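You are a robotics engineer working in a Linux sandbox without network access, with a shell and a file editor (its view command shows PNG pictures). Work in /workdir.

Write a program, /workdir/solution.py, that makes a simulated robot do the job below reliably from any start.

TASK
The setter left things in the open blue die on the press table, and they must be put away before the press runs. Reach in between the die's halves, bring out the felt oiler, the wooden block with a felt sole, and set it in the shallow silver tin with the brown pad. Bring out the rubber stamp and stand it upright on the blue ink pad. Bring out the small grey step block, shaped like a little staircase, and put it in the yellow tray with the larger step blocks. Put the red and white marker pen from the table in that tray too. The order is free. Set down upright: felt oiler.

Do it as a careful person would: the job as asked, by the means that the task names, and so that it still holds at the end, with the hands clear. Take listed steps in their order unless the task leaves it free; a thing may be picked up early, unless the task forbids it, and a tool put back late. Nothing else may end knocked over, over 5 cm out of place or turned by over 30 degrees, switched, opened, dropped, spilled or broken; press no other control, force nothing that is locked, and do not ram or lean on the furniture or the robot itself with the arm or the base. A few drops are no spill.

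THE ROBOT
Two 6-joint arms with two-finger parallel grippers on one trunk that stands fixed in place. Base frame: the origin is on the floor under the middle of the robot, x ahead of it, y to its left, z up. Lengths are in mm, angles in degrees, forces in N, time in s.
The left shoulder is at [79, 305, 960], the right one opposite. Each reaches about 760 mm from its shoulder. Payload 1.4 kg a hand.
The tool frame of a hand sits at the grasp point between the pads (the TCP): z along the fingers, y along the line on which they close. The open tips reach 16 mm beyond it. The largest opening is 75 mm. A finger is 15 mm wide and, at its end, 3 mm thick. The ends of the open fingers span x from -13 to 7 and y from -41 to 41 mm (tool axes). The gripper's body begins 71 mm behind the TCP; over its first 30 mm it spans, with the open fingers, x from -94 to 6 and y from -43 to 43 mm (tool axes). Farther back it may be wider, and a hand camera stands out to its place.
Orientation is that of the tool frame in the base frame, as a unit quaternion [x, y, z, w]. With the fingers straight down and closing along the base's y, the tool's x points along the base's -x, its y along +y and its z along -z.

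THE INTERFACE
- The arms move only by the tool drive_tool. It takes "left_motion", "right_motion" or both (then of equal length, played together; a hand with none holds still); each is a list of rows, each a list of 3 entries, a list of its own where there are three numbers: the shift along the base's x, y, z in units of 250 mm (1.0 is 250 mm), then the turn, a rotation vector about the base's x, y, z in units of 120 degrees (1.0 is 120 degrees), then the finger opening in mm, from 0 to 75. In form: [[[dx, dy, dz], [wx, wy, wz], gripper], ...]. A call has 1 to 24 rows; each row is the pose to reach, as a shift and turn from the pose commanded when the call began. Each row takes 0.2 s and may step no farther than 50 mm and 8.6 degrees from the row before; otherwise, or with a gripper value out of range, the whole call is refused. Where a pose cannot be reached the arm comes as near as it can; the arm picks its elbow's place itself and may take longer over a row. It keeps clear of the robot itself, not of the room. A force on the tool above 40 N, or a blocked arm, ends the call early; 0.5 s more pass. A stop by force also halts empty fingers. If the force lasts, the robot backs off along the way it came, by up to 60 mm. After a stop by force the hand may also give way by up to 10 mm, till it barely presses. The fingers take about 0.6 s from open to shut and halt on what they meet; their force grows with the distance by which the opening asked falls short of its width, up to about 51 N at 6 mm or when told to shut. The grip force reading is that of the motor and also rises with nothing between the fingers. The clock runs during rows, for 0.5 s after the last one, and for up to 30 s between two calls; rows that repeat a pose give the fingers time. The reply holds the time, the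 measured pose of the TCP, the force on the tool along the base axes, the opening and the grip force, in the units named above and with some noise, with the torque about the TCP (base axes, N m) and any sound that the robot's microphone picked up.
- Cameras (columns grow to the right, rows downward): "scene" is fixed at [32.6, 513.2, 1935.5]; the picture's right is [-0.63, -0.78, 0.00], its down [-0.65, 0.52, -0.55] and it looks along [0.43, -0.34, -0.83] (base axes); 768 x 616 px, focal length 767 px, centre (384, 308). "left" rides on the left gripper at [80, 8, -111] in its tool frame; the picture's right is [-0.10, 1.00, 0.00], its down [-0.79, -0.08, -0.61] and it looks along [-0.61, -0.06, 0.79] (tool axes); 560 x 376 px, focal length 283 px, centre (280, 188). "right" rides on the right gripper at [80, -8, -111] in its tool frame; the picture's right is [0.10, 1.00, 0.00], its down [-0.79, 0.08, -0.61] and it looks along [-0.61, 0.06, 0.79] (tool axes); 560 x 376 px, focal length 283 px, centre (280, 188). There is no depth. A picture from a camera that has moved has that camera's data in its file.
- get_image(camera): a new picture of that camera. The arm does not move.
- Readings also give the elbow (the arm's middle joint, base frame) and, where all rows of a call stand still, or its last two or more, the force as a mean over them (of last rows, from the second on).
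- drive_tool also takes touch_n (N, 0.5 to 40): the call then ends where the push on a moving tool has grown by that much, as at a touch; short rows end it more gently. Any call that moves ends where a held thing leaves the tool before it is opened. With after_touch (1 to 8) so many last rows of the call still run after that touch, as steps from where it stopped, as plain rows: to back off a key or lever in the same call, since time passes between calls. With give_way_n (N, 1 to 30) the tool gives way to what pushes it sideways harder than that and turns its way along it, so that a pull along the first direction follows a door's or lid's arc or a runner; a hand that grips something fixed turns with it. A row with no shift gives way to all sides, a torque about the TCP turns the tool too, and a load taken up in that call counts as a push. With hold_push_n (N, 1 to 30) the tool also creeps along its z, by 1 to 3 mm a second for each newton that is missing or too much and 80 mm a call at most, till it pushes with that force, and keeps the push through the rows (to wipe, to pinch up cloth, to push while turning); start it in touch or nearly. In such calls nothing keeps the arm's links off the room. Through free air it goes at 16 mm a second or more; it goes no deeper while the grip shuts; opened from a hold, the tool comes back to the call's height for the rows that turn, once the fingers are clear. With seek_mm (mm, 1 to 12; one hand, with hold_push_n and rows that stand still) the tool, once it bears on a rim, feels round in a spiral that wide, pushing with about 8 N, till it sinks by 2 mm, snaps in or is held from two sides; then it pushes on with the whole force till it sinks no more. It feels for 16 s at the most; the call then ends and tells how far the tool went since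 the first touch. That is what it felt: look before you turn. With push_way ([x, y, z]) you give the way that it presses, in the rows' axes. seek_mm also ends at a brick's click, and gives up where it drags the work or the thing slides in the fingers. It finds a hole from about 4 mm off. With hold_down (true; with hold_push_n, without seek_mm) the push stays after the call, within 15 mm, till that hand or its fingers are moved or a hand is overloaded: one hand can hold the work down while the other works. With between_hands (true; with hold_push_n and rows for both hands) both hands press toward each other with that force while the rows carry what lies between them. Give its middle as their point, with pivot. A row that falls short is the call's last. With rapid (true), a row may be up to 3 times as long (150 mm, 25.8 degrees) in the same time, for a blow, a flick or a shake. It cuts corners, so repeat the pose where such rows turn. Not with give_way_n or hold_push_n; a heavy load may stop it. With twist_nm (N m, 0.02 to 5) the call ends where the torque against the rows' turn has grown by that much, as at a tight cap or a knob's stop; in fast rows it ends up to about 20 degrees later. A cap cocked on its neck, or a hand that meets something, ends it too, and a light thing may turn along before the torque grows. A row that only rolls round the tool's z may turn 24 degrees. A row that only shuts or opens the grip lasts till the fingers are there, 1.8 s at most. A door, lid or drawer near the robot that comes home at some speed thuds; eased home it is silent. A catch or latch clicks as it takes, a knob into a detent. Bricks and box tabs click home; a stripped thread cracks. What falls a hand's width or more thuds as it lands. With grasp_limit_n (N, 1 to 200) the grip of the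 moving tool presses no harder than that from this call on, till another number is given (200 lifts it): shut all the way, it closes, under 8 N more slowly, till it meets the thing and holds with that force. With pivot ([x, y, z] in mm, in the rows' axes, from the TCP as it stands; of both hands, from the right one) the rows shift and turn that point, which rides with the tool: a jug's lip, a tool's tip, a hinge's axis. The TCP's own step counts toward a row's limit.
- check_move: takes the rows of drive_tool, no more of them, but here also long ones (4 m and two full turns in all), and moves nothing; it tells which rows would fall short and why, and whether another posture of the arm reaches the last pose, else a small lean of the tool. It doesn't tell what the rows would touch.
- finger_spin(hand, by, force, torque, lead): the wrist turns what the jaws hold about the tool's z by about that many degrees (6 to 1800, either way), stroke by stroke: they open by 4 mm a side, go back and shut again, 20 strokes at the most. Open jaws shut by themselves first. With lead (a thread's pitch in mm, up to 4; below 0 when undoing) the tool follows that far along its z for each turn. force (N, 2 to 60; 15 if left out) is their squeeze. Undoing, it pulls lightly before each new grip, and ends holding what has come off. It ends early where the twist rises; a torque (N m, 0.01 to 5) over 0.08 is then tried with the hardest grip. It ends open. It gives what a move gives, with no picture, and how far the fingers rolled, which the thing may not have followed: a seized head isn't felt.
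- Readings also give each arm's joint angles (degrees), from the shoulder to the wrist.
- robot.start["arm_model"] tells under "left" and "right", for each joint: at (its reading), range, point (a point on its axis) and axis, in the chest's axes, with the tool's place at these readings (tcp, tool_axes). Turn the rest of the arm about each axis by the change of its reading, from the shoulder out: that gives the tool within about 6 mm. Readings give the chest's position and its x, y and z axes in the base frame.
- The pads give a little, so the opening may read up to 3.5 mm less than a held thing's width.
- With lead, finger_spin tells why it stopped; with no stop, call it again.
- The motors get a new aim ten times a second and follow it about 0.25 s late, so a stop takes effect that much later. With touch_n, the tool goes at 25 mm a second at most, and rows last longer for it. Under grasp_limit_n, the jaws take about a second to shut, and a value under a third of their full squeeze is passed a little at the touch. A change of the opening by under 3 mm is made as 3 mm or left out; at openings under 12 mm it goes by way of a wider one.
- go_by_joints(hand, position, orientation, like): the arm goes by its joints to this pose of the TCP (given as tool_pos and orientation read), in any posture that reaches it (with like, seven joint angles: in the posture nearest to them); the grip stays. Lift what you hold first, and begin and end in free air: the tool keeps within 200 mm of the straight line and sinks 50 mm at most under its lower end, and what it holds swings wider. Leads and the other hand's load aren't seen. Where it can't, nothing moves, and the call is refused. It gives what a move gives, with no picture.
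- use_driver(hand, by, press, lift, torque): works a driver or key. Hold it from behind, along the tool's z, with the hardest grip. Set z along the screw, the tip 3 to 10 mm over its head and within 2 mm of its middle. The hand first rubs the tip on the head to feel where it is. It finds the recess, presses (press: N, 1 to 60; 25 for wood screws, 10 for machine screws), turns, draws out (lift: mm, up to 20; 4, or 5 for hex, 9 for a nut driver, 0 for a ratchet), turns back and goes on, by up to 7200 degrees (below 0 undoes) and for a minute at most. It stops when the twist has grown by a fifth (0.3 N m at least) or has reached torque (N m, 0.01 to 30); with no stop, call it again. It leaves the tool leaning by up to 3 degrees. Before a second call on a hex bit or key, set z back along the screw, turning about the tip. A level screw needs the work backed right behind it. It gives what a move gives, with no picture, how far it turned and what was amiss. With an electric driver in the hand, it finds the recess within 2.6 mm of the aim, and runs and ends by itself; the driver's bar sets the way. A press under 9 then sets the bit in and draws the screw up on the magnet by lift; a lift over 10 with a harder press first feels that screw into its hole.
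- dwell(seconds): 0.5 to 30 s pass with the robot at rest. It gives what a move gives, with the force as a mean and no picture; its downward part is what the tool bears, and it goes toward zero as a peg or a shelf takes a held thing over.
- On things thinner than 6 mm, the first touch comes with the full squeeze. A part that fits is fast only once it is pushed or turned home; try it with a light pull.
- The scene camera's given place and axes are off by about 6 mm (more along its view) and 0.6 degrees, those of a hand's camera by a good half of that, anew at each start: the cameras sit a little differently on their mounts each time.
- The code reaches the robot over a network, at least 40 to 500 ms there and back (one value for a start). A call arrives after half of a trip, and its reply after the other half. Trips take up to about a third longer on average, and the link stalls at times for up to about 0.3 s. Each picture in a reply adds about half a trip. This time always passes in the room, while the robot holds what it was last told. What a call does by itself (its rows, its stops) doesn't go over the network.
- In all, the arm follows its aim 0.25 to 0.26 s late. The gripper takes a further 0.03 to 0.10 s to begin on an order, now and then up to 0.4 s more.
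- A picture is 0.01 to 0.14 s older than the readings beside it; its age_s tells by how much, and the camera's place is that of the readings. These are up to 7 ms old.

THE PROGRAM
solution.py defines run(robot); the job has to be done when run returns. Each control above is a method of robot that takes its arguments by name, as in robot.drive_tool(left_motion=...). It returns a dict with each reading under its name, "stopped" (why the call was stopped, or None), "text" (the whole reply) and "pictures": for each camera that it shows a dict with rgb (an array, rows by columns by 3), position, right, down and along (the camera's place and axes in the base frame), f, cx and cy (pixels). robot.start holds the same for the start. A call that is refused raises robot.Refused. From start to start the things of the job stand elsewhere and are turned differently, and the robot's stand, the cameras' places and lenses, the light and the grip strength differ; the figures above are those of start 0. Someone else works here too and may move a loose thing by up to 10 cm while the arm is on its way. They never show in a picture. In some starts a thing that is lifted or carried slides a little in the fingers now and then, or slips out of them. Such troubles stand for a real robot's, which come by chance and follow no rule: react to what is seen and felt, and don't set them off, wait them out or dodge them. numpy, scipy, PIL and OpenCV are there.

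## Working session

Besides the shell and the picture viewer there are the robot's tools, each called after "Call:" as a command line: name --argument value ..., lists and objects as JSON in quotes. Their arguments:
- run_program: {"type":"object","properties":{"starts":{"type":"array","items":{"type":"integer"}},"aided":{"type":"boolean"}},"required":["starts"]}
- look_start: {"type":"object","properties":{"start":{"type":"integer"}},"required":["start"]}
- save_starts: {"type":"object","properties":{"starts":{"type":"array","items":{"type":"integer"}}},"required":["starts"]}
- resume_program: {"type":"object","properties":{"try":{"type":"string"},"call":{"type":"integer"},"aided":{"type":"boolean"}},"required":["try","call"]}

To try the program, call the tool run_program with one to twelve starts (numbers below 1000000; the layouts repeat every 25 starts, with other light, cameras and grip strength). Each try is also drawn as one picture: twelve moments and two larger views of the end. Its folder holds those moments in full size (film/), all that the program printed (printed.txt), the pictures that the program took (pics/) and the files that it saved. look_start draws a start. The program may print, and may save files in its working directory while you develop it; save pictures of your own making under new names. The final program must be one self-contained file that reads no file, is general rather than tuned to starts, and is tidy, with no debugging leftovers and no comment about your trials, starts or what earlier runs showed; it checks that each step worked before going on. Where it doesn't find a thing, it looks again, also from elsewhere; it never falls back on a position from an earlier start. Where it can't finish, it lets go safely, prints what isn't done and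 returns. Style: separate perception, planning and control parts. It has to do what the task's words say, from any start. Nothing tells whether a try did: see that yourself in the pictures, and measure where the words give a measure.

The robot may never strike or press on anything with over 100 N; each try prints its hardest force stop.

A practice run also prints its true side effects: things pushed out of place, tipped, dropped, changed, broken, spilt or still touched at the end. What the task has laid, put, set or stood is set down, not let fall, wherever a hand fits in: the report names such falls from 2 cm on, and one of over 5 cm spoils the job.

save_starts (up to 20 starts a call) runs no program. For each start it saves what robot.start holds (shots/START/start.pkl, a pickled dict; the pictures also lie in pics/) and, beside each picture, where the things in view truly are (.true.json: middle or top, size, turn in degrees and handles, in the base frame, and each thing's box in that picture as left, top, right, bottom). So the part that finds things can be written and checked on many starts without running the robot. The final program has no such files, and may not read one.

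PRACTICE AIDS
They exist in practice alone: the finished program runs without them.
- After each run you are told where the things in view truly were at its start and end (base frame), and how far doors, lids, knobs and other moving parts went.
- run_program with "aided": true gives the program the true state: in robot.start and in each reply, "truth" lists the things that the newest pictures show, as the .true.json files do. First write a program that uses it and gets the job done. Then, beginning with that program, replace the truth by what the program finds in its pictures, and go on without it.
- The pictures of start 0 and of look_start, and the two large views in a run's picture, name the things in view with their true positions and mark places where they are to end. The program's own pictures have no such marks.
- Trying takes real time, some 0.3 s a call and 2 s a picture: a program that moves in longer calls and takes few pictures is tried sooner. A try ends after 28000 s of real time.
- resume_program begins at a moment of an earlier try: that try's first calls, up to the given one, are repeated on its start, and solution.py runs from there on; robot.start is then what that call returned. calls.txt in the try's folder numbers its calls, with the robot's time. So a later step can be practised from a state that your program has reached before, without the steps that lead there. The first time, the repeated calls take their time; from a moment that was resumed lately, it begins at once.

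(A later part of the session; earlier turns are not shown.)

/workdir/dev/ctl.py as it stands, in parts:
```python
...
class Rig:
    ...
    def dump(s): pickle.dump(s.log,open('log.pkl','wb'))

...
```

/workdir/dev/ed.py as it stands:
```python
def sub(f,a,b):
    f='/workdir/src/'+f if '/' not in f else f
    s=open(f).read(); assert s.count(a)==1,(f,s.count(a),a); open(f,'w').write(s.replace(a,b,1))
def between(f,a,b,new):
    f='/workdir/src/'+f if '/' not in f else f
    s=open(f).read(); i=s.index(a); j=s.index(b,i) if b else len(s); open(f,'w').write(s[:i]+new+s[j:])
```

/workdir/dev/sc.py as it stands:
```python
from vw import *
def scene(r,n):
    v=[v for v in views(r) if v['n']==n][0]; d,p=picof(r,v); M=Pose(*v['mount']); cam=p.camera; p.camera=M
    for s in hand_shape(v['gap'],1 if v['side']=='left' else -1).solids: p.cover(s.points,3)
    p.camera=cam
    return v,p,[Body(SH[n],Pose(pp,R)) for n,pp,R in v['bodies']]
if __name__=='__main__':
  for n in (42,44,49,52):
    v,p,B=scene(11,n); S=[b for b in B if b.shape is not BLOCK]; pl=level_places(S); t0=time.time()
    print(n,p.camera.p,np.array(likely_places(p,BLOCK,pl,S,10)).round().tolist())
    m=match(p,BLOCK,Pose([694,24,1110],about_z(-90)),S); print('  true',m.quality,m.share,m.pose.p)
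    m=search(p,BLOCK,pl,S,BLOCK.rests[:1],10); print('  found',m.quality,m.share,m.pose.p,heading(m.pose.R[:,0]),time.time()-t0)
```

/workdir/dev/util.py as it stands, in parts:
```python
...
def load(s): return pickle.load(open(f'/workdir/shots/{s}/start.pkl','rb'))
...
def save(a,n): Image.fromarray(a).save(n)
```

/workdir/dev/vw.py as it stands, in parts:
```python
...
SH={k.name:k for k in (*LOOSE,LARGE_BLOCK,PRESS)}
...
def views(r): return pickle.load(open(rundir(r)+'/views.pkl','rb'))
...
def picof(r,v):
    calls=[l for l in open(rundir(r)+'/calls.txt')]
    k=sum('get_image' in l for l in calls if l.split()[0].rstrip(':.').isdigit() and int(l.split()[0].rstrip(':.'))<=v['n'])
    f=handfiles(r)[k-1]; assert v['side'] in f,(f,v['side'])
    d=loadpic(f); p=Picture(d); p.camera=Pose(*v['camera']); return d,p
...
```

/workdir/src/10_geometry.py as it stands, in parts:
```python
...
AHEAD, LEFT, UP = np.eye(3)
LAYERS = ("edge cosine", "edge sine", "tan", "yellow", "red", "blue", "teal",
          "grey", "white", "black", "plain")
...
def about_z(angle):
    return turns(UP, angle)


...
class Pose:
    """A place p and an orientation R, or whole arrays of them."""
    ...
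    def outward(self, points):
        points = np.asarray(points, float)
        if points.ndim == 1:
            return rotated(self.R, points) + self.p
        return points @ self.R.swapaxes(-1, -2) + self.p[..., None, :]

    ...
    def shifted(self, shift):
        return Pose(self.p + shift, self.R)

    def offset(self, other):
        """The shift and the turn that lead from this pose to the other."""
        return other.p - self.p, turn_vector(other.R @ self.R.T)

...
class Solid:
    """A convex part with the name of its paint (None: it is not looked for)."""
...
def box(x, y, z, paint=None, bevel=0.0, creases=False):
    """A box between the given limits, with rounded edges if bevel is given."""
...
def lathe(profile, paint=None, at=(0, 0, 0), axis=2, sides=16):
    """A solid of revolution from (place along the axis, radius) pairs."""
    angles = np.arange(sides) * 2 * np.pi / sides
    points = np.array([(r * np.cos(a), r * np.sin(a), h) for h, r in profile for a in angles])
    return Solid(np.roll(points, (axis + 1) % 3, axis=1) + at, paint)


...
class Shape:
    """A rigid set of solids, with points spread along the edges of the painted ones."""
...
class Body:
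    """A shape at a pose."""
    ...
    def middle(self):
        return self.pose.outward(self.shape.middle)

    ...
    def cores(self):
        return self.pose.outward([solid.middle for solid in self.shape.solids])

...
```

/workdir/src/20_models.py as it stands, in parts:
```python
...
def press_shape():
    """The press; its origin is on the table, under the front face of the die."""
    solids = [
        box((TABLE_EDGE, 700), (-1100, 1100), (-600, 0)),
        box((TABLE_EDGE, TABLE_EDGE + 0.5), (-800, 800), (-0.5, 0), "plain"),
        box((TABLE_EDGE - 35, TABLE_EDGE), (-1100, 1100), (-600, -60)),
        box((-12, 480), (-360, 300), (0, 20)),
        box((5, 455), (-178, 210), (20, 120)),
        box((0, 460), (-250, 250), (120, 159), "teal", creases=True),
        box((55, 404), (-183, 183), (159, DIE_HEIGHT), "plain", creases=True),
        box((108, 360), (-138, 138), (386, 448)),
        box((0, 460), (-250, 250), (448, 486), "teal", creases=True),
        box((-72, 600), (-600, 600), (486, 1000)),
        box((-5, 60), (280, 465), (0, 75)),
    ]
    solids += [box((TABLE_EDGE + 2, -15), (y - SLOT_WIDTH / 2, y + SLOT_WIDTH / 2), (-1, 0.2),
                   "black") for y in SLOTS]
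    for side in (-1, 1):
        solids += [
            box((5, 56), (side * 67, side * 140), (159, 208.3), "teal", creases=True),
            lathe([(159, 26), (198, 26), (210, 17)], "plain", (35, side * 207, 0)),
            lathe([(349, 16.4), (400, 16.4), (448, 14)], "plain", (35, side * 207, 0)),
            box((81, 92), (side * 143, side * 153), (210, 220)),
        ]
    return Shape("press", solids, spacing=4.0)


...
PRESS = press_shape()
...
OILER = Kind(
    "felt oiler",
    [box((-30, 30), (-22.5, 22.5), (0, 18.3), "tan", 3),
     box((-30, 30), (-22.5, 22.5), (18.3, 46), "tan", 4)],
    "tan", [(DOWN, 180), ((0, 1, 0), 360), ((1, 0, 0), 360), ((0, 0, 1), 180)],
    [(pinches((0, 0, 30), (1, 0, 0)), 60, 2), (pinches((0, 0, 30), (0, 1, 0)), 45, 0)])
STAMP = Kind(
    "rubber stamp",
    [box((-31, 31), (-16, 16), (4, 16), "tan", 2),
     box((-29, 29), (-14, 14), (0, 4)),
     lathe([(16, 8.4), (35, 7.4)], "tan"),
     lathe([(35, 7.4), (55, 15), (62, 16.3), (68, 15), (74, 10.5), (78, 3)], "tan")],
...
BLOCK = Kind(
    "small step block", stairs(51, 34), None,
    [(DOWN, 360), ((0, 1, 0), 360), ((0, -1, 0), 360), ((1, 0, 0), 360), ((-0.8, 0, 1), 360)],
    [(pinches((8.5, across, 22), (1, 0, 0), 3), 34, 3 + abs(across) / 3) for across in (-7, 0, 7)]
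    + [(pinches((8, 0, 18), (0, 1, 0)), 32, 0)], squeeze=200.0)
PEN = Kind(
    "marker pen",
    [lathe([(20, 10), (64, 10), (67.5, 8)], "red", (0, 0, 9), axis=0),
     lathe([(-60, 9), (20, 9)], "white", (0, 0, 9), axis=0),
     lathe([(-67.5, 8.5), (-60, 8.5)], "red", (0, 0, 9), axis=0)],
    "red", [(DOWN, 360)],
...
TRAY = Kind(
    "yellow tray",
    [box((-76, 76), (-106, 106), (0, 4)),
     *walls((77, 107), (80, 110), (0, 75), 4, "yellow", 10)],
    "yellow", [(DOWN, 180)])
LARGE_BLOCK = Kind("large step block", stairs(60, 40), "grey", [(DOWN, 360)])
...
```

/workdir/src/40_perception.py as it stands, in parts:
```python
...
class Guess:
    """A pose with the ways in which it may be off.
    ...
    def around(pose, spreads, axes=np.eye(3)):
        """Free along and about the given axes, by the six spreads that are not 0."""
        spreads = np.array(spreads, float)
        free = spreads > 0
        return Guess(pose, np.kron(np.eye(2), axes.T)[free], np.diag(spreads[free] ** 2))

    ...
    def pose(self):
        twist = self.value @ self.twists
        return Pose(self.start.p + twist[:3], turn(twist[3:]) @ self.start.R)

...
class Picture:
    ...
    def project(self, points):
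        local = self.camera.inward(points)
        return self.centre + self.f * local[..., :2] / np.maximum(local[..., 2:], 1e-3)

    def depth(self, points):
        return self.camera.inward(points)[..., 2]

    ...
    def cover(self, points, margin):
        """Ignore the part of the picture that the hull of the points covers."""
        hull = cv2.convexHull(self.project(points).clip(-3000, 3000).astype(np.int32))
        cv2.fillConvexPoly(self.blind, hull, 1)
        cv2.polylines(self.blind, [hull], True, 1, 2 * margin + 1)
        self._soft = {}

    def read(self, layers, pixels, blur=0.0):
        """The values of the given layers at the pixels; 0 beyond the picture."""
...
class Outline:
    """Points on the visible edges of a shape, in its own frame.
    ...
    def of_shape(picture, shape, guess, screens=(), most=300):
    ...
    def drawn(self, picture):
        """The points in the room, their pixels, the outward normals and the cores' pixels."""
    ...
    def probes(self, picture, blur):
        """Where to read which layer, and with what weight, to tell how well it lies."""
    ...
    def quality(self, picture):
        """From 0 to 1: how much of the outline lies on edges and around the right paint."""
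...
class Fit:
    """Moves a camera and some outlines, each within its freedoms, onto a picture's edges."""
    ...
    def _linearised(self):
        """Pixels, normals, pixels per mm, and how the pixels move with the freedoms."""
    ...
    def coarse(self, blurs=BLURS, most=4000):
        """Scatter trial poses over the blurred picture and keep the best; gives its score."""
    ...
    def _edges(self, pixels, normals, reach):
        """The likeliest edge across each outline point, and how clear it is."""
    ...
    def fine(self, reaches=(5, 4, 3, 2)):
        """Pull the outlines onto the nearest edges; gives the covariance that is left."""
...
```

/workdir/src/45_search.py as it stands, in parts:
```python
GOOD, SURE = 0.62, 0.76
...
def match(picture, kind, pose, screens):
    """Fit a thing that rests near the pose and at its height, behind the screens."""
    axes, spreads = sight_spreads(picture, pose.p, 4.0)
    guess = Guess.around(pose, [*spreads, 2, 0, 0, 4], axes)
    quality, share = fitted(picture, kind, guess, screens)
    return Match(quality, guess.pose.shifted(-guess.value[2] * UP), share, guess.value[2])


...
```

View /workdir/dev/a.png

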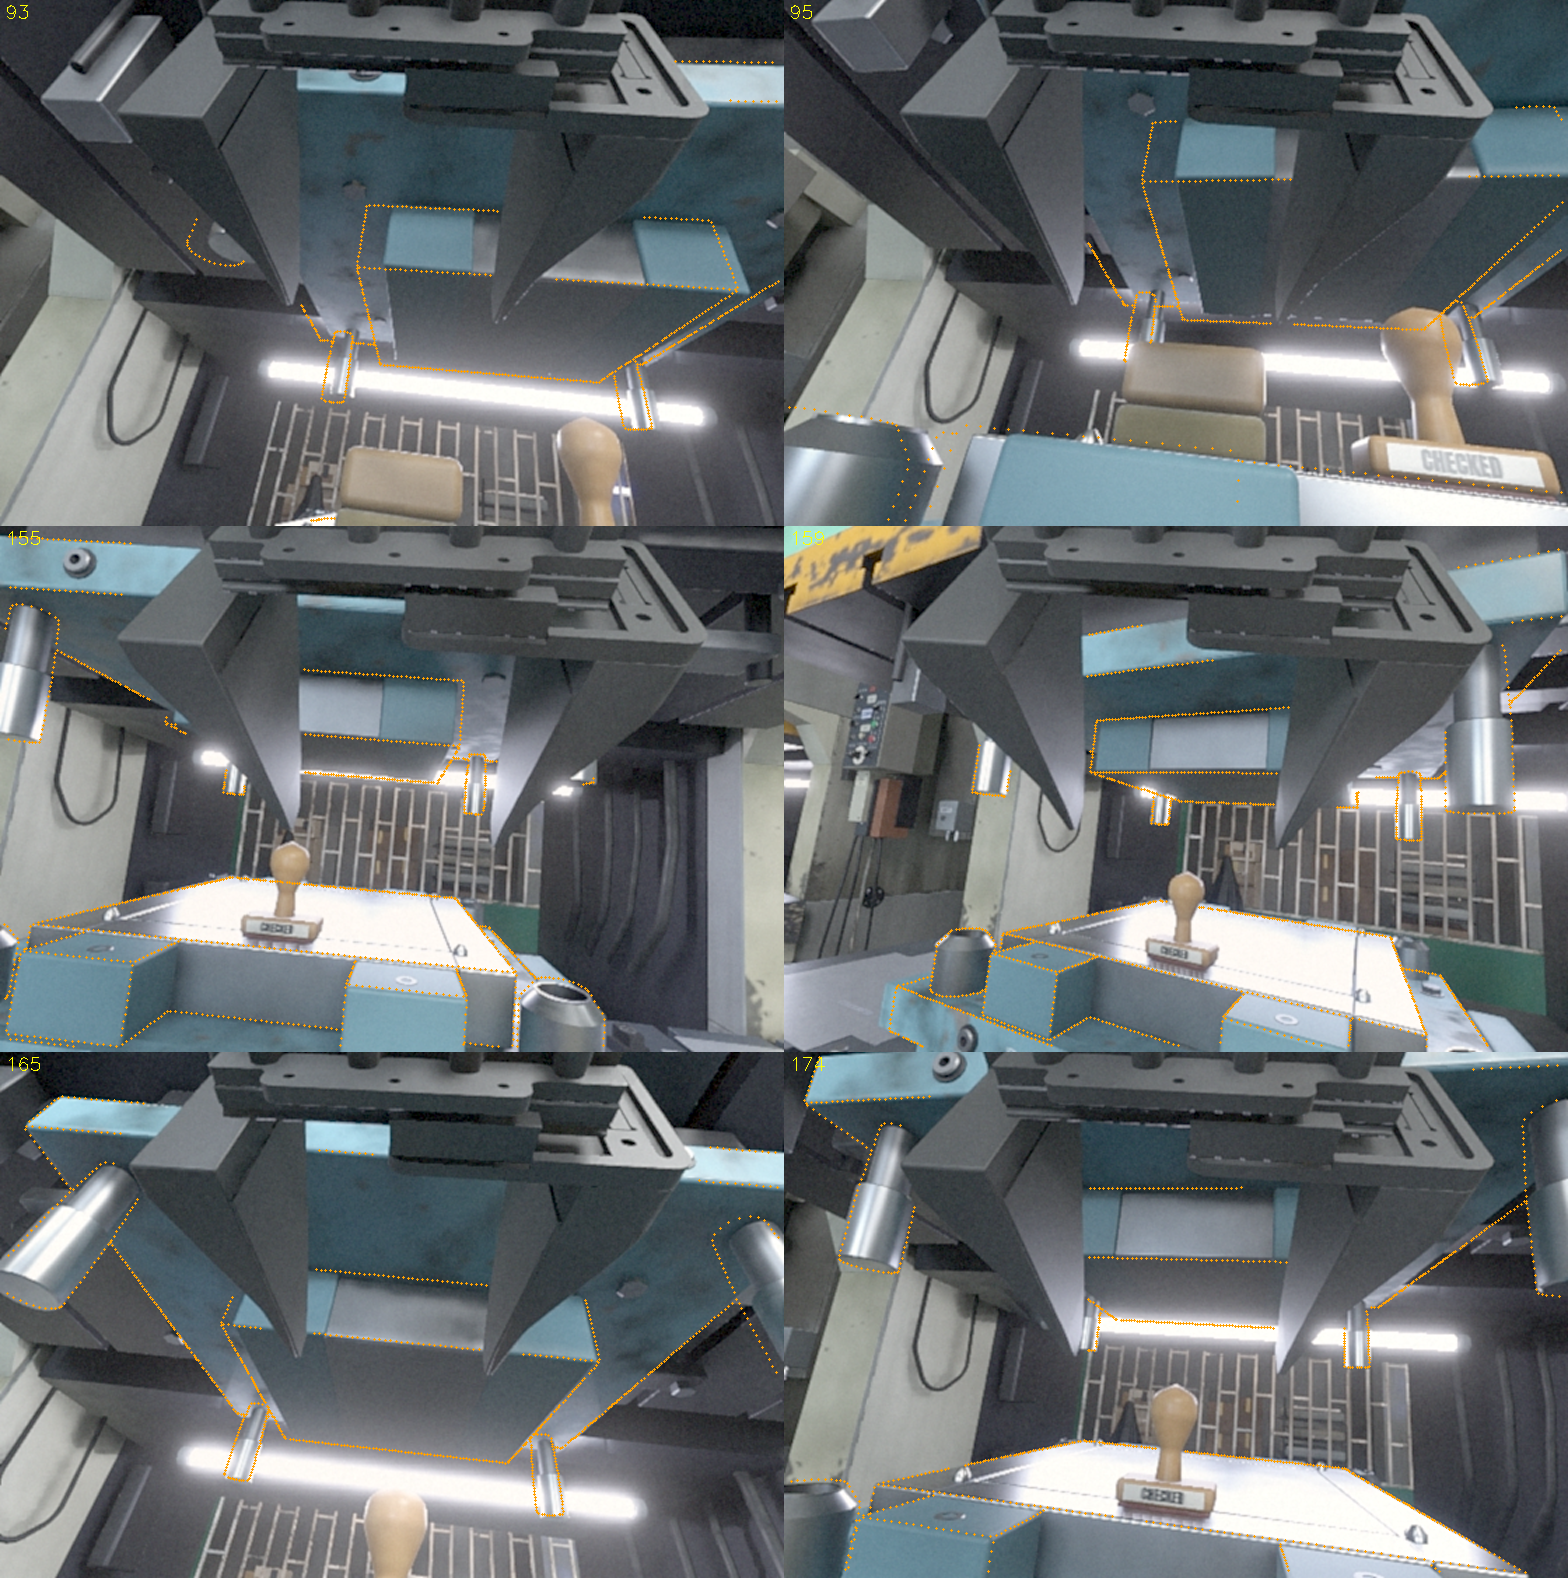

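```bash
cd /workdir/dev; export OMP_NUM_THREADS=1 OPENBLAS_NUM_THREADS=1; cat > ba.py <<'E'
# refine the bounding boxes of solids over many hand views
from sc import *
def scaled(s,lo,hi):
    n=Solid(lo+(s.points-s.low)/(s.high-s.low)*(hi-lo),s.paint,s.creases); return n
def adjust(shapes,items,iters=4,sig=3.0):
    # shapes: dict name->list of solids ; items: list of (picture, {name:pose}, screens)
    idx={};k=0
    for nm,S in shapes.items():
        for j,s in enumerate(S):
            if s.paint: idx[nm,j]=k; k+=6
    x0={nm:[(s.low.copy(),s.high.copy()) for s in S] for nm,S in shapes.items()}
    for it in range(iters):
        SHP={nm:Shape(nm,S,3.0) for nm,S in shapes.items()}
        H=np.zeros((k,k));g=np.zeros(k);qs=[]
        for p,poses,scr,cam in items:
            p.camera=cam.pose
            bodies={nm:Body(SHP[nm],P) for nm,P in poses.items()}
            def outl(): return [(nm,Outline.of_shape(p,b.shape,Guess(b.pose),[c for c in bodies.values() if c is not b]+scr,most=900)) for nm,b in bodies.items()]
            O=[(nm,o) for nm,o in outl() if len(o)]
            if sum(len(o) for _,o in O)<60: continue
            f=Fit(p,cam,[o for _,o in O])
            if it==0:
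                f.coarse(); O=[(nm,o) for nm,o in outl() if len(o)]; f=Fit(p,cam,[o for _,o in O])
            f.fine((5,4,3) if it==0 else (3,3))
            q=O[0][1].quality(p); qs.append(q)
            if q<.4: continue
            pix,nrm,sc,sl=f._linearised(); e,cl=f._edges(pix,nrm,5 if it<2 else 3)
            r=((e-pix)*nrm).sum(1); w=cl/(1+(r/(1.5 if it<2 else 1))**2)/(4+2*sc**2)
            Jc=(nrm[...,None]*sl).sum(1); J=np.zeros((len(r),k)); a=0
            for nm,o in O:
                P=poses[nm]; S=shapes[nm]
                own=np.argmin(np.linalg.norm(o.cores[:,None]-np.array([s.middle for s in S]),axis=2),1)
                base=p.project(P.outward(o.points))
                G=np.stack([((p.project(P.outward(o.points+.1*ax))-base)*nrm[a:a+len(o)]).sum(1)*10 for ax in np.eye(3)],1)
                for i,j in enumerate(own):
                    s=S[j]; t=(o.points[i]-s.low)/(s.high-s.low); J[a+i,idx[nm,j]:idx[nm,j]+6]=np.r_[G[i]*(1-t),G[i]*t]
                a+=len(o)
            A=f.prior+Jc.T@(Jc*w[:,None]); Bm=Jc.T@(J*w[:,None]); gc=Jc.T@(w*r)-f.prior@f.value
            H+=J.T@(J*w[:,None])-Bm.T@np.linalg.solve(A,Bm); g+=J.T@(w*r)-Bm.T@np.linalg.solve(A,gc)
        cur=np.zeros(k)
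        for (nm,j),a in idx.items(): s=shapes[nm][j]; cur[a:a+6]=np.r_[s.low-x0[nm][j][0],s.high-x0[nm][j][1]]
        Pm=np.eye(k)/sig**2
        for (nm,j),a in idx.items():
            if nm!='press': Pm[a:a+6,a:a+6]*=4
        d=np.linalg.solve(H+Pm,g-Pm@cur); sd=np.sqrt(np.diag(np.linalg.inv(H+Pm)))
        for (nm,j),a in idx.items(): s=shapes[nm][j]; shapes[nm][j]=scaled(s,s.low+d[a:a+3],s.high+d[a+3:a+6])
        print(it,np.round(np.mean(qs),3),(np.array(qs)*100).round(),flush=True)
    for (nm,j),a in idx.items():
        s=shapes[nm][j]; print(nm,j,s.paint,np.c_[s.low,s.high].ravel(),'| d',np.c_[s.low-x0[nm][j][0],s.high-x0[nm][j][1]].ravel(),'sd',sd[a:a+6].reshape(2,3).T.ravel())
if __name__=='__main__':
    S=[s for s in PRESS.solids]
    S[7]=box((108,360),(-68,68),(386,448),"plain",creases=True)
    S+=[box((108,360),(s*68,s*134),(386,448),"teal",creases=True) for s in(-1,1)]
    S+=[lathe([(349,16.4),(400,16.4),(448,14)],"plain",(425,s*207,0)) for s in(-1,1)]
    shapes=dict(press=S,stamp=list(STAMP.solids),oiler=list(OILER.solids)); items=[]
    for r in ('12:4','12:2','11'):
        V=views(r); st=V[0]['truth']['rubber stamp'][0]; P=Pose([st[0]-90,st[1],900])
        for v in V:
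            if v['held'] or v['camera'][1][2,2]<-.5: continue
            _,p,B=scene(r,v['n']); poses=dict(press=P)
            for nm,k in (('stamp',STAMP),('oiler',OILER)):
                t=v['truth'][k.name]
                if t[0][2]>1100: poses[nm]=Pose(t[0]-k.middle[2]*UP,about_z(t[1]))
            cam=Guess.around(p.camera.shifted(P.p-B[0].pose.p),[6,6,6,1.2,1.2,1.2])
            items.append((p,poses,[b for b in B if b.shape not in(PRESS,STAMP,OILER)],cam))
    print(len(items)); adjust(shapes,items,5)
E
timeout 550 python ba.py
```

```text
46
0 0.579 [59. 66. 55. 45. 46. 75. 41. 57. 87. 71. 85. 66. 63. 56. 54. 57. 41. 47. 42. 40. 47. 43. 41. 47. 44. 42. 49. 50. 77. 86. 31. 47. 58. 42. 44. 72. 73. 73. 82. 71. 81. 64. 64. 51. 70. 64.]
1 0.588 [63. 63. 59. 40. 51. 77. 39. 61. 79. 70. 87. 68. 60. 54. 59. 59. 46. 50. 41. 42. 50. 41. 41. 47. 43. 45. 52. 46. 79. 86. 41. 56. 55. 43. 44. 73. 72. 75. 82. 74. 83. 57. 59. 60. 70. 65.]
2 0.605 [64. 64. 61. 41. 55. 77. 41. 68. 79. 72. 82. 70. 63. 56. 61. 62. 48. 55. 43. 44. 52. 44. 44. 50. 45. 47. 53. 51. 79. 89. 38. 58. 56. 46. 51. 70. 69. 72. 82. 77. 80. 59. 62. 65. 72. 70.]
3 0.621 [68. 67. 64. 42. 57. 77. 42. 70. 80. 71. 86. 69. 64. 57. 60. 62. 49. 55. 49. 45. 52. 48. 45. 50. 47. 49. 54. 53. 81. 89. 42. 60. 58. 45. 53. 73. 73. 74. 82. 76. 83. 61. 62. 71. 72. 73.]
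4 0.621 [68. 69. 66. 42. 56. 78. 41. 71. 80. 72. 82. 70. 65. 58. 61. 62. 49. 56. 49. 45. 53. 48. 46. 51. 48. 50. 55. 52. 81. 89. 29. 61. 58. 45. 54. 69. 69. 73. 84. 77. 84. 61. 63. 67. 73. 74.]
press 1 plain [-302.5 -300.7 -800.1  800.    -0.5    1. ] | d [ 0.5  1.8 -0.1 -0.   0.   1. ] sd [1.  1.6 3.  3.  3.  2.3]
press 5 teal [  -0.8  459.5 -251.6  254.6  119.3  158.1] | d [-0.8 -0.5 -1.6  4.6 -0.7 -0.9] sd [0.5 2.7 0.6 0.8 0.4 0.4]
press 6 plain [  56.2  411.7 -184.1  183.2  159.1  209.9] | d [ 1.2  7.7 -1.1  0.2  0.1 -0.1] sd [0.5 1.9 0.5 0.5 0.4 0.3]
press 7 plain [112.1 355.4 -68.   68.  389.8 444.9] | d [ 4.1 -4.6  0.   0.   3.8 -3.1] sd [0.7 1.5 3.  3.  0.5 0.6]
press 8 teal [   1.   464.8 -241.8  250.7  448.3  486.2] | d [1.  4.8 8.2 0.7 0.3 0.2] sd [0.5 1.6 0.6 0.6 0.5 0.6]
press 11 black [-301.2  -13.1 -793.2 -766.    -1.     0.2] | d [-0.2  1.9  0.8 -0.   0.  -0. ] sd [2.4 2.4 2.8 3.  3.  1.1]
press 12 black [-300.5  -12.2 -604.9 -578.    -1.    -0.1] | d [ 0.5  2.8  1.1  0.   0.  -0.3] sd [2.4 2.3 2.7 3.  3.  1.1]
press 13 black [-301.   -13.9 -417.8 -389.9   -1.     0.5] | d [ 0.   1.1  0.2  0.1 -0.   0.3] sd [3.  2.4 2.8 3.  3.  1.6]
press 14 black [-301.   -15.1 -227.7 -199.9   -1.    -0.2] | d [-0.  -0.1  0.3  0.1  0.  -0.4] sd [3.  1.3 1.6 1.4 3.  0.9]
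press 15 black [-301.   -15.   138.   166.    -1.     0.2] | d [0. 0. 0. 0. 0. 0.] sd [3. 3. 3. 3. 3. 3.]
press 16 black [-299.9  -11.3  328.4  355.    -1.     0.6] | d [1.1 3.7 2.4 1.  0.  0.4] sd [1.  1.8 1.4 0.9 3.  0.9]
press 17 black [-301.   -15.1  514.7  542.    -1.     0.6] | d [ 0.  -0.1  0.7  0.   0.   0.4] sd [3.  2.3 2.2 1.9 3.  1.1]
press 18 black [-301.   -14.4  702.   729.5   -1.     0. ] | d [-0.   0.6  0.  -0.5  0.  -0.2] sd [3.  2.6 3.  2.7 3.  1.2]
press 19 teal [   4.4   54.9 -140.2  -67.2  159.2  208. ] | d [-0.6 -1.1 -0.2 -0.2  0.2 -0.3] sd [0.4 0.6 0.5 0.4 0.4 0.4]
press 20 plain [   8.4   59.9 -234.3 -181.8  158.   208. ] | d [-0.6 -1.1 -1.3 -0.8 -1.  -2. ] sd [0.7 0.9 0.7 0.6 0.5 0.4]
press 21 plain [  19.5   53.7 -225.4 -192.4  350.2  446.8] | d [ 0.9  2.3 -2.  -1.8  1.2 -1.2] sd [1.1 1.  0.8 0.7 0.5 0.8]
press 23 teal [  4.6  55.   66.3 139.7 159.  207.7] | d [-0.4 -1.  -0.7 -0.3 -0.  -0.6] sd [0.5 0.6 0.4 0.5 0.4 0.4]
press 24 plain [  8.3  59.7 181.4 232.7 157.9 207.7] | d [-0.7 -1.3  0.4 -0.3 -1.1 -2.3] sd [0.9 0.8 0.7 0.8 0.6 0.4]
press 25 plain [ 18.7  52.  191.  224.7 349.1 445.9] | d [ 0.1  0.6  0.4  1.3  0.1 -2.1] sd [0.7 0.7 0.7 0.9 0.5 0.8]
press 27 teal [ 108.   357.  -131.   -63.8  388.2  446.7] | d [ 0.  -3.   3.   4.2  2.2 -1.3] sd [0.5 1.6 0.4 0.4 0.4 0.6]
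press 28 teal [108.1 355.7  63.4 130.2 388.  446.6] | d [ 0.1 -4.3 -4.6 -3.8  2.  -1.4] sd [0.5 1.3 0.4 0.4 0.4 0.6]
press 29 plain [ 411.6  442.  -221.1 -195.   350.7  445.4] | d [ 3.   0.6  2.3 -4.4  1.7 -2.6] sd [2.2 2.1 0.8 0.7 0.7 1.2]
press 30 plain [409.1 441.1 194.6 221.5 349.4 445.6] | d [ 0.5 -0.3  4.  -1.9  0.4 -2.4] sd [2.1 2.3 0.9 0.9 0.7 1.3]
stamp 0 tan [-30.1  31.  -15.2  14.6   3.7  16.8] | d [ 0.9 -0.   0.8 -1.4 -0.3  0.8] sd [0.4 0.4 0.5 0.8 0.4 0.4]
stamp 2 tan [-7.6  8.3 -9.3  7.5 16.9 34.7] | d [ 0.8 -0.1 -0.9 -0.9  0.9 -0.3] sd [0.4 0.4 0.7 0.8 0.4 0.5]
stamp 3 tan [-16.4  17.  -16.4  17.1  36.2  77.4] | d [-0.1  0.7 -0.1  0.8  1.2 -0.6] sd [0.4 0.4 0.6 0.7 0.4 0.4]
oiler 0 tan [-29.3  30.  -22.3  21.7   1.   17.9] | d [ 0.7 -0.   0.2 -0.8  1.  -0.4] sd [0.6 0.4 0.7 0.7 0.4 0.4]
oiler 1 tan [-29.5  29.7 -22.8  20.8  18.3  45.9] | d [ 0.5 -0.3 -0.3 -1.7 -0.  -0.1] sd [0.5 0.4 0.6 0.6 0.4 0.4]
```

```bash
cd /workdir/dev; export OMP_NUM_THREADS=1 OPENBLAS_NUM_THREADS=1; python - <<'E'
from ed import *
sub('20_models.py','''        box((108, 360), (-138, 138), (386, 448)),
''','''        box((108, 356), (-64, 64), (388, 447.5)),
''')
sub('20_models.py','''            lathe([(159, 26), (198, 26), (210, 17)], "plain", (35, side * 207, 0)),
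            lathe([(349, 16.4), (400, 16.4), (448, 14)], "plain", (35, side * 207, 0)),
''','''            box((108, 356), (side * 64, side * 130.5), (388, 447.5), "teal", creases=True),
            lathe([(159, 26), (197, 26), (208, 17)], "plain", (34.5, side * 207.5, 0)),
            lathe([(349, 16.4), (400, 16.4), (448, 14)], "plain", (35, side * 207.5, 0)),
            lathe([(349, 15), (400, 15), (448, 13)], "plain", (425, side * 207.5, 0)),
''')
sub('20_models.py','box((55, 404), (-183, 183)','box((55.5, 405), (-183, 183)')
E
cat > zoom.py <<'E'
from sc import *
def zoom(r,ns,kind,half=70,k=3):
    rows=[]
    for n in ns:
        v,p,B=scene(r,n); d,_=picof(r,v); t=v['truth'][kind.name]; st=views(r)[0]['truth']['rubber stamp'][0]
        P=Pose([st[0]-90,st[1],900]); cam=Guess.around(p.camera.shifted(P.p-B[0].pose.p),[6,6,6,1.2,1.2,1.2]); p.camera=cam.pose
        for stage in (Fit.coarse,Fit.fine):
            o=Outline.of_shape(p,PRESS,Guess(P),B[1:],most=500); stage(Fit(p,cam,[o]))
        layers,pixels,w=o.probes(p,1.5); pt=o.paints!=LAYERS.index('plain')
        T=Pose(t[0]-kind.middle[2]*UP,about_z(t[1])); S=[Body(PRESS,P)]
        m=match(p,kind,T,S); o2=Outline.of_shape(p,kind,Guess(T),S); layers2,pixels2,w2=o2.probes(p,1.5)
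        print(n,'press',round(o.quality(p),2),'paint',p.read(layers[2:4],pixels[2:4]).mean(0)[pt].mean().round(2),'| true q',round(o2.quality(p),2),'paint',p.read(layers2[2:4],pixels2[2:4]).mean().round(2),'match',round(m.quality,2),round(m.share,2),m.pose.p-T.p,round(m.rise,1))
        c=p.project(t[0]).astype(int); ims=[]
        for j,a in enumerate((d['rgb'],d['rgb'],np.dstack([p.layers[LAYERS.index(kind.solids[0].paint)]*255]*3).astype(np.uint8))):
            a=np.pad(a,((200,200),(200,200),(0,0)))[c[1]+200-half:c[1]+200+half,c[0]+200-half:c[0]+200+half]; a=cv2.resize(a,None,fx=k,fy=k,interpolation=cv2.INTER_CUBIC)
            if j==1:
                for u in o2.drawn(p)[1]: cv2.circle(a,tuple(((u+.5-c+half)*k).astype(int)),1,(0,255,0),-1)
            ims.append(a[::-1,::-1])
        rows.append(np.hstack(ims))
    save(np.vstack(rows),'/workdir/dev/a.png')
if __name__=='__main__': zoom(sys.argv[1],eval('['+sys.argv[2]+']'),eval(sys.argv[3]),*map(int,sys.argv[4:]))
E
python zoom.py 12:4 155,159,174,95 STAMP 70 3
```

```text
155 press 0.68 paint 0.62 | true q 0.59 paint 0.54 match 0.59 1.0 [0.1 0.3 0. ] 0.1
159 press 0.56 paint 0.55 | true q 0.54 paint 0.48 match 0.59 1.0 [0.4 1.  0. ] 0.5
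174 press 0.47 paint 0.4 | true q 0.65 paint 0.6 match 0.65 1.0 [-6.7 -0.1  0. ] -3.2
95 press 0.64 paint 0.68 | true q 0.68 paint 0.58 match 0.64 1.0 [ 4.1 -2.2  0. ] 1.5
```

View /workdir/dev/a.png

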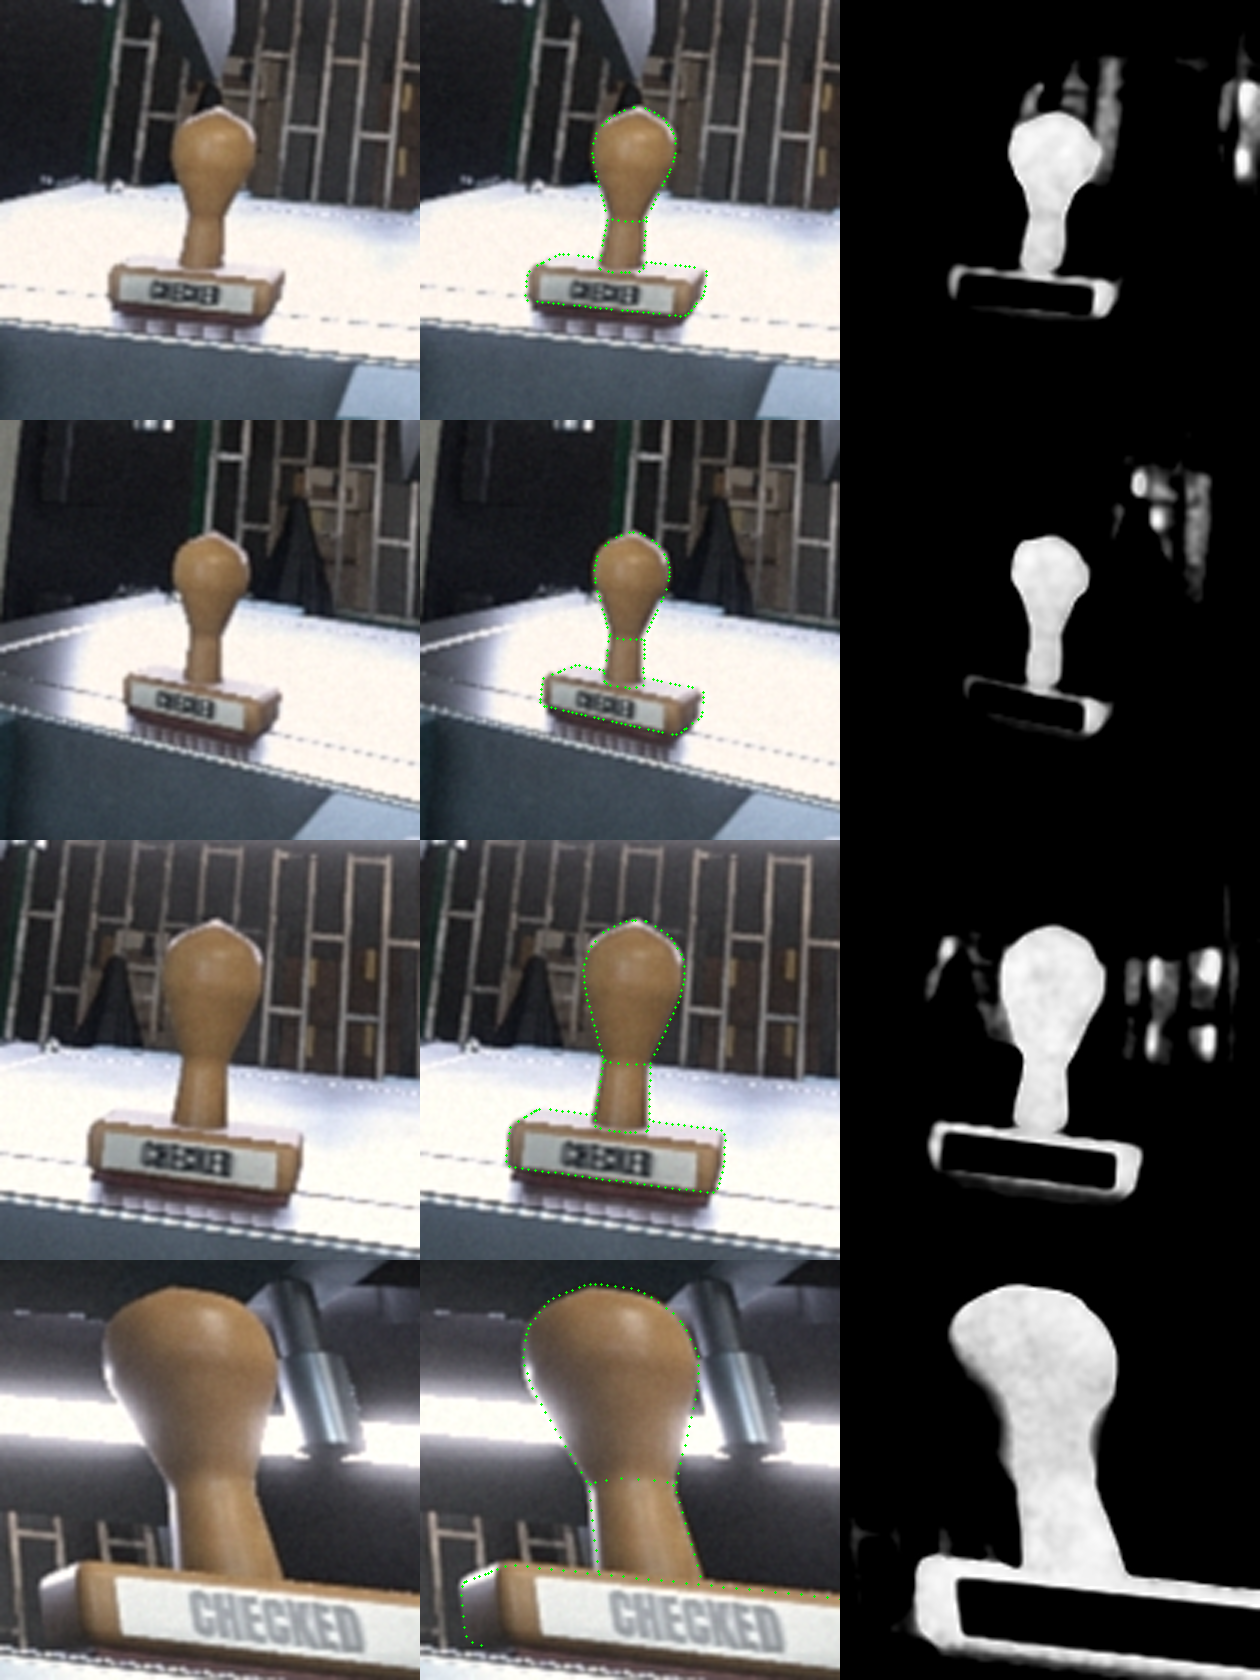

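```bash
cd /workdir/dev; export OMP_NUM_THREADS=1 OPENBLAS_NUM_THREADS=1; cat > bench.py <<'E'
# perception benchmark on recorded hand views: match from a perturbed true pose
from sc import *
TN={"yellow tray":"parts tray","oil tin":"oil pad tin"}
def truepose(kind,t):
    if t is None or t[2] not in (0,None) and abs(t[2])>3 and kind is not PEN: return None
    R=about_z(t[1]); return Pose(t[0]-R@kind.middle,R)
def cams(runs):
    C=pickle.load(open('cams.pkl','rb')) if os.path.exists('cams.pkl') else {}
    for r in runs:
        V=views(r); st=V[0]['truth']['rubber stamp'][0]; P=Pose([st[0]-90,st[1],900])
        for v in V:
            if (r,v['n']) in C: continue
            _,p,B=scene(r,v['n']); cam=Guess.around(p.camera.shifted(P.p-B[0].pose.p),[5,5,5,1,1,1]); p.camera=cam.pose; q=0
            for stage in (Fit.coarse,Fit.fine):
                o=Outline.of_shape(p,PRESS,Guess(P),B[1:],most=500)
                if len(o)>40: stage(Fit(p,cam,[o])); q=o.quality(p)
            C[r,v['n']]=(np.array(p.camera.p),np.array(p.camera.R),q,np.array(P.p))
    pickle.dump(C,open('cams.pkl','wb')); return C
def bench(runs,kinds,verbose=1):
    C=cams(runs); rng=np.random.default_rng(0); out={k:[] for k in kinds}
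    for r in runs:
        for v in views(r):
            cp,cR,q,Pp=C[r,v['n']]
            if q<.4: continue
            p=None
            for k in kinds:
                if v['held'] and v['held'][0]==k.name: continue
                T=truepose(k,v['truth'].get(TN.get(k.name,k.name)))
                if T is None: continue
                if p is None:
                    _,p,B=scene(r,v['n']); cam=p.camera
                    if v['held']:
                        p.camera=Pose(*v['mount'])
                        for s in SH[v['held'][0]].solids: p.cover(Pose(*v['held'][1:]).outward(s.points),3)
                    p.camera=Pose(cp,cR); B[0]=Body(PRESS,Pose(Pp))
                S=[b for b in B if b.shape is not k and not(k is TRAY and b.shape in(LARGE_BLOCK,PEN,BLOCK))]
                if Outline.of_shape(p,k,Guess(T),S).share<.25 or p.depth(T.p)>450: continue
                m=match(p,k,Pose(T.p+np.r_[rng.normal(size=2)*3,0],about_z(rng.normal()*3)@T.R),S)
                e=m.pose.outward(k.middle)-T.outward(k.middle); ang=np.linalg.norm(T.offset(m.pose)[1])
                out[k].append((m.quality,m.share,np.linalg.norm(e),ang,r,v['n']))
    for k in kinds:
        a=np.array([o[:4] for o in out[k]])
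        if not len(a): continue
        print(k.name,len(a),'q pct10/50',np.percentile(a[:,0],[10,50])*100,'good',(a[:,0]>GOOD).mean().round(2),'err50/90',np.percentile(a[:,2],[50,90]),'ang',np.percentile(a[:,3],[50,90]))
        if verbose: print('   ',[(o[4],o[5],round(o[0],2),round(o[1],2),round(o[2])) for o in out[k] if o[0]<.66 or o[2]>6])
if __name__=='__main__':
    t0=time.time(); bench(eval(sys.argv[1]),eval(sys.argv[2]),*map(int,sys.argv[3:])); print(time.time()-t0)
E
rm -f cams.pkl; timeout 550 python bench.py "['12:4','12:2','11']" "LOOSE"
```

```text
yellow tray 16 q pct10/50 [73.1 78.8] good 0.94 err50/90 [ 6.2 10.3] ang [0.4 0.8]
    [('12:4', 49, 0.76, 0.5, 7), ('12:4', 74, 0.54, 0.46, 6), ('12:4', 76, 0.77, 0.57, 11), ('12:4', 78, 0.74, 0.44, 7), ('12:4', 91, 0.72, 0.45, 12), ('12:2', 13, 0.88, 0.65, 6), ('12:2', 15, 0.86, 0.4, 8), ('11', 15, 0.81, 0.51, 9), ('11', 17, 0.84, 0.42, 7)]
ink pad 6 q pct10/50 [67.6 76.8] good 1.0 err50/90 [2.7 4.1] ang [0.4 0.8]
    [('12:4', 140, 0.64, 0.3, 2)]
oil tin 18 q pct10/50 [40.6 85. ] good 0.78 err50/90 [4.  5.7] ang [0.7 1.2]
    [('12:4', 15, 0.44, 0.43, 6), ('12:4', 127, 0.33, 1.0, 4), ('12:2', 145, 0.25, 0.28, 4), ('12:2', 183, 0.85, 0.96, 6), ('11', 40, 0.44, 1.0, 5)]
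marker pen 11 q pct10/50 [82.5 90.8] good 0.91 err50/90 [3.7 7.1] ang [0.3 1.3]
    [('12:4', 49, 0.91, 0.71, 7), ('12:2', 40, 0.38, 0.32, 9)]
felt oiler 18 q pct10/50 [76.  85.2] good 0.94 err50/90 [3.5 7.5] ang [1.8 4.5]
    [('12:4', 52, 0.81, 1.0, 6), ('12:4', 93, 0.82, 0.66, 6), ('12:4', 95, 0.6, 1.0, 10), ('12:2', 47, 0.72, 1.0, 7), ('11', 42, 0.78, 1.0, 8), ('11', 49, 0.81, 0.76, 7)]
rubber stamp 39 q pct10/50 [55.5 64.3] good 0.69 err50/90 [3.2 7.6] ang [1.9 4.7]
    [('12:4', 52, 0.58, 1.0, 2), ('12:4', 54, 0.65, 1.0, 4), ('12:4', 76, 0.58, 0.88, 1), ('12:4', 93, 0.64, 0.42, 2), ('12:4', 95, 0.65, 1.0, 5), ('12:4', 155, 0.59, 1.0, 1), ('12:4', 157, 0.64, 1.0, 9), ('12:4', 159, 0.54, 1.0, 2), ('12:4', 161, 0.63, 1.0, 5), ('12:4', 163, 0.63, 1.0, 1), ('12:4', 165, 0.54, 0.28, 4), ('12:4', 168, 0.54, 1.0, 2), ('12:4', 174, 0.65, 1.0, 8), ('12:4', 179, 0.57, 1.0, 7), ('12:4', 185, 0.62, 1.0, 5), ('12:4', 190, 0.59, 1.0, 1), ('12:4', 196, 0.63, 1.0, 7), ('12:4', 198, 0.6, 0.27, 9), ('12:4', 201, 0.56, 1.0, 1), ('12:4', 207, 0.64, 1.0, 6), ('12:2', 42, 0.69, 1.0, 8), ('12:2', 47, 0.78, 0.96, 7), ('12:2', 52, 0.63, 1.0, 1), ('12:2', 54, 0.79, 1.0, 6), ('12:2', 100, 0.6, 0.5, 5), ('12:2', 155, 0.55, 0.5, 1), ('11', 52, 0.7, 1.0, 8)]
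small step block 22 q pct10/50 [62.5 75.2] good 0.91 err50/90 [3.4 7. ] ang [0.9 2.4]
    [('12:4', 52, 0.58, 1.0, 4), ('12:4', 56, 0.66, 1.0, 4), ('12:4', 91, 0.83, 0.5, 11), ('12:2', 47, 0.67, 0.97, 7), ('12:2', 52, 0.75, 1.0, 6), ('12:2', 159, 0.62, 1.0, 4), ('11', 42, 0.7, 0.98, 11), ('11', 44, 0.59, 0.97, 5)]
55.528345823287964
```

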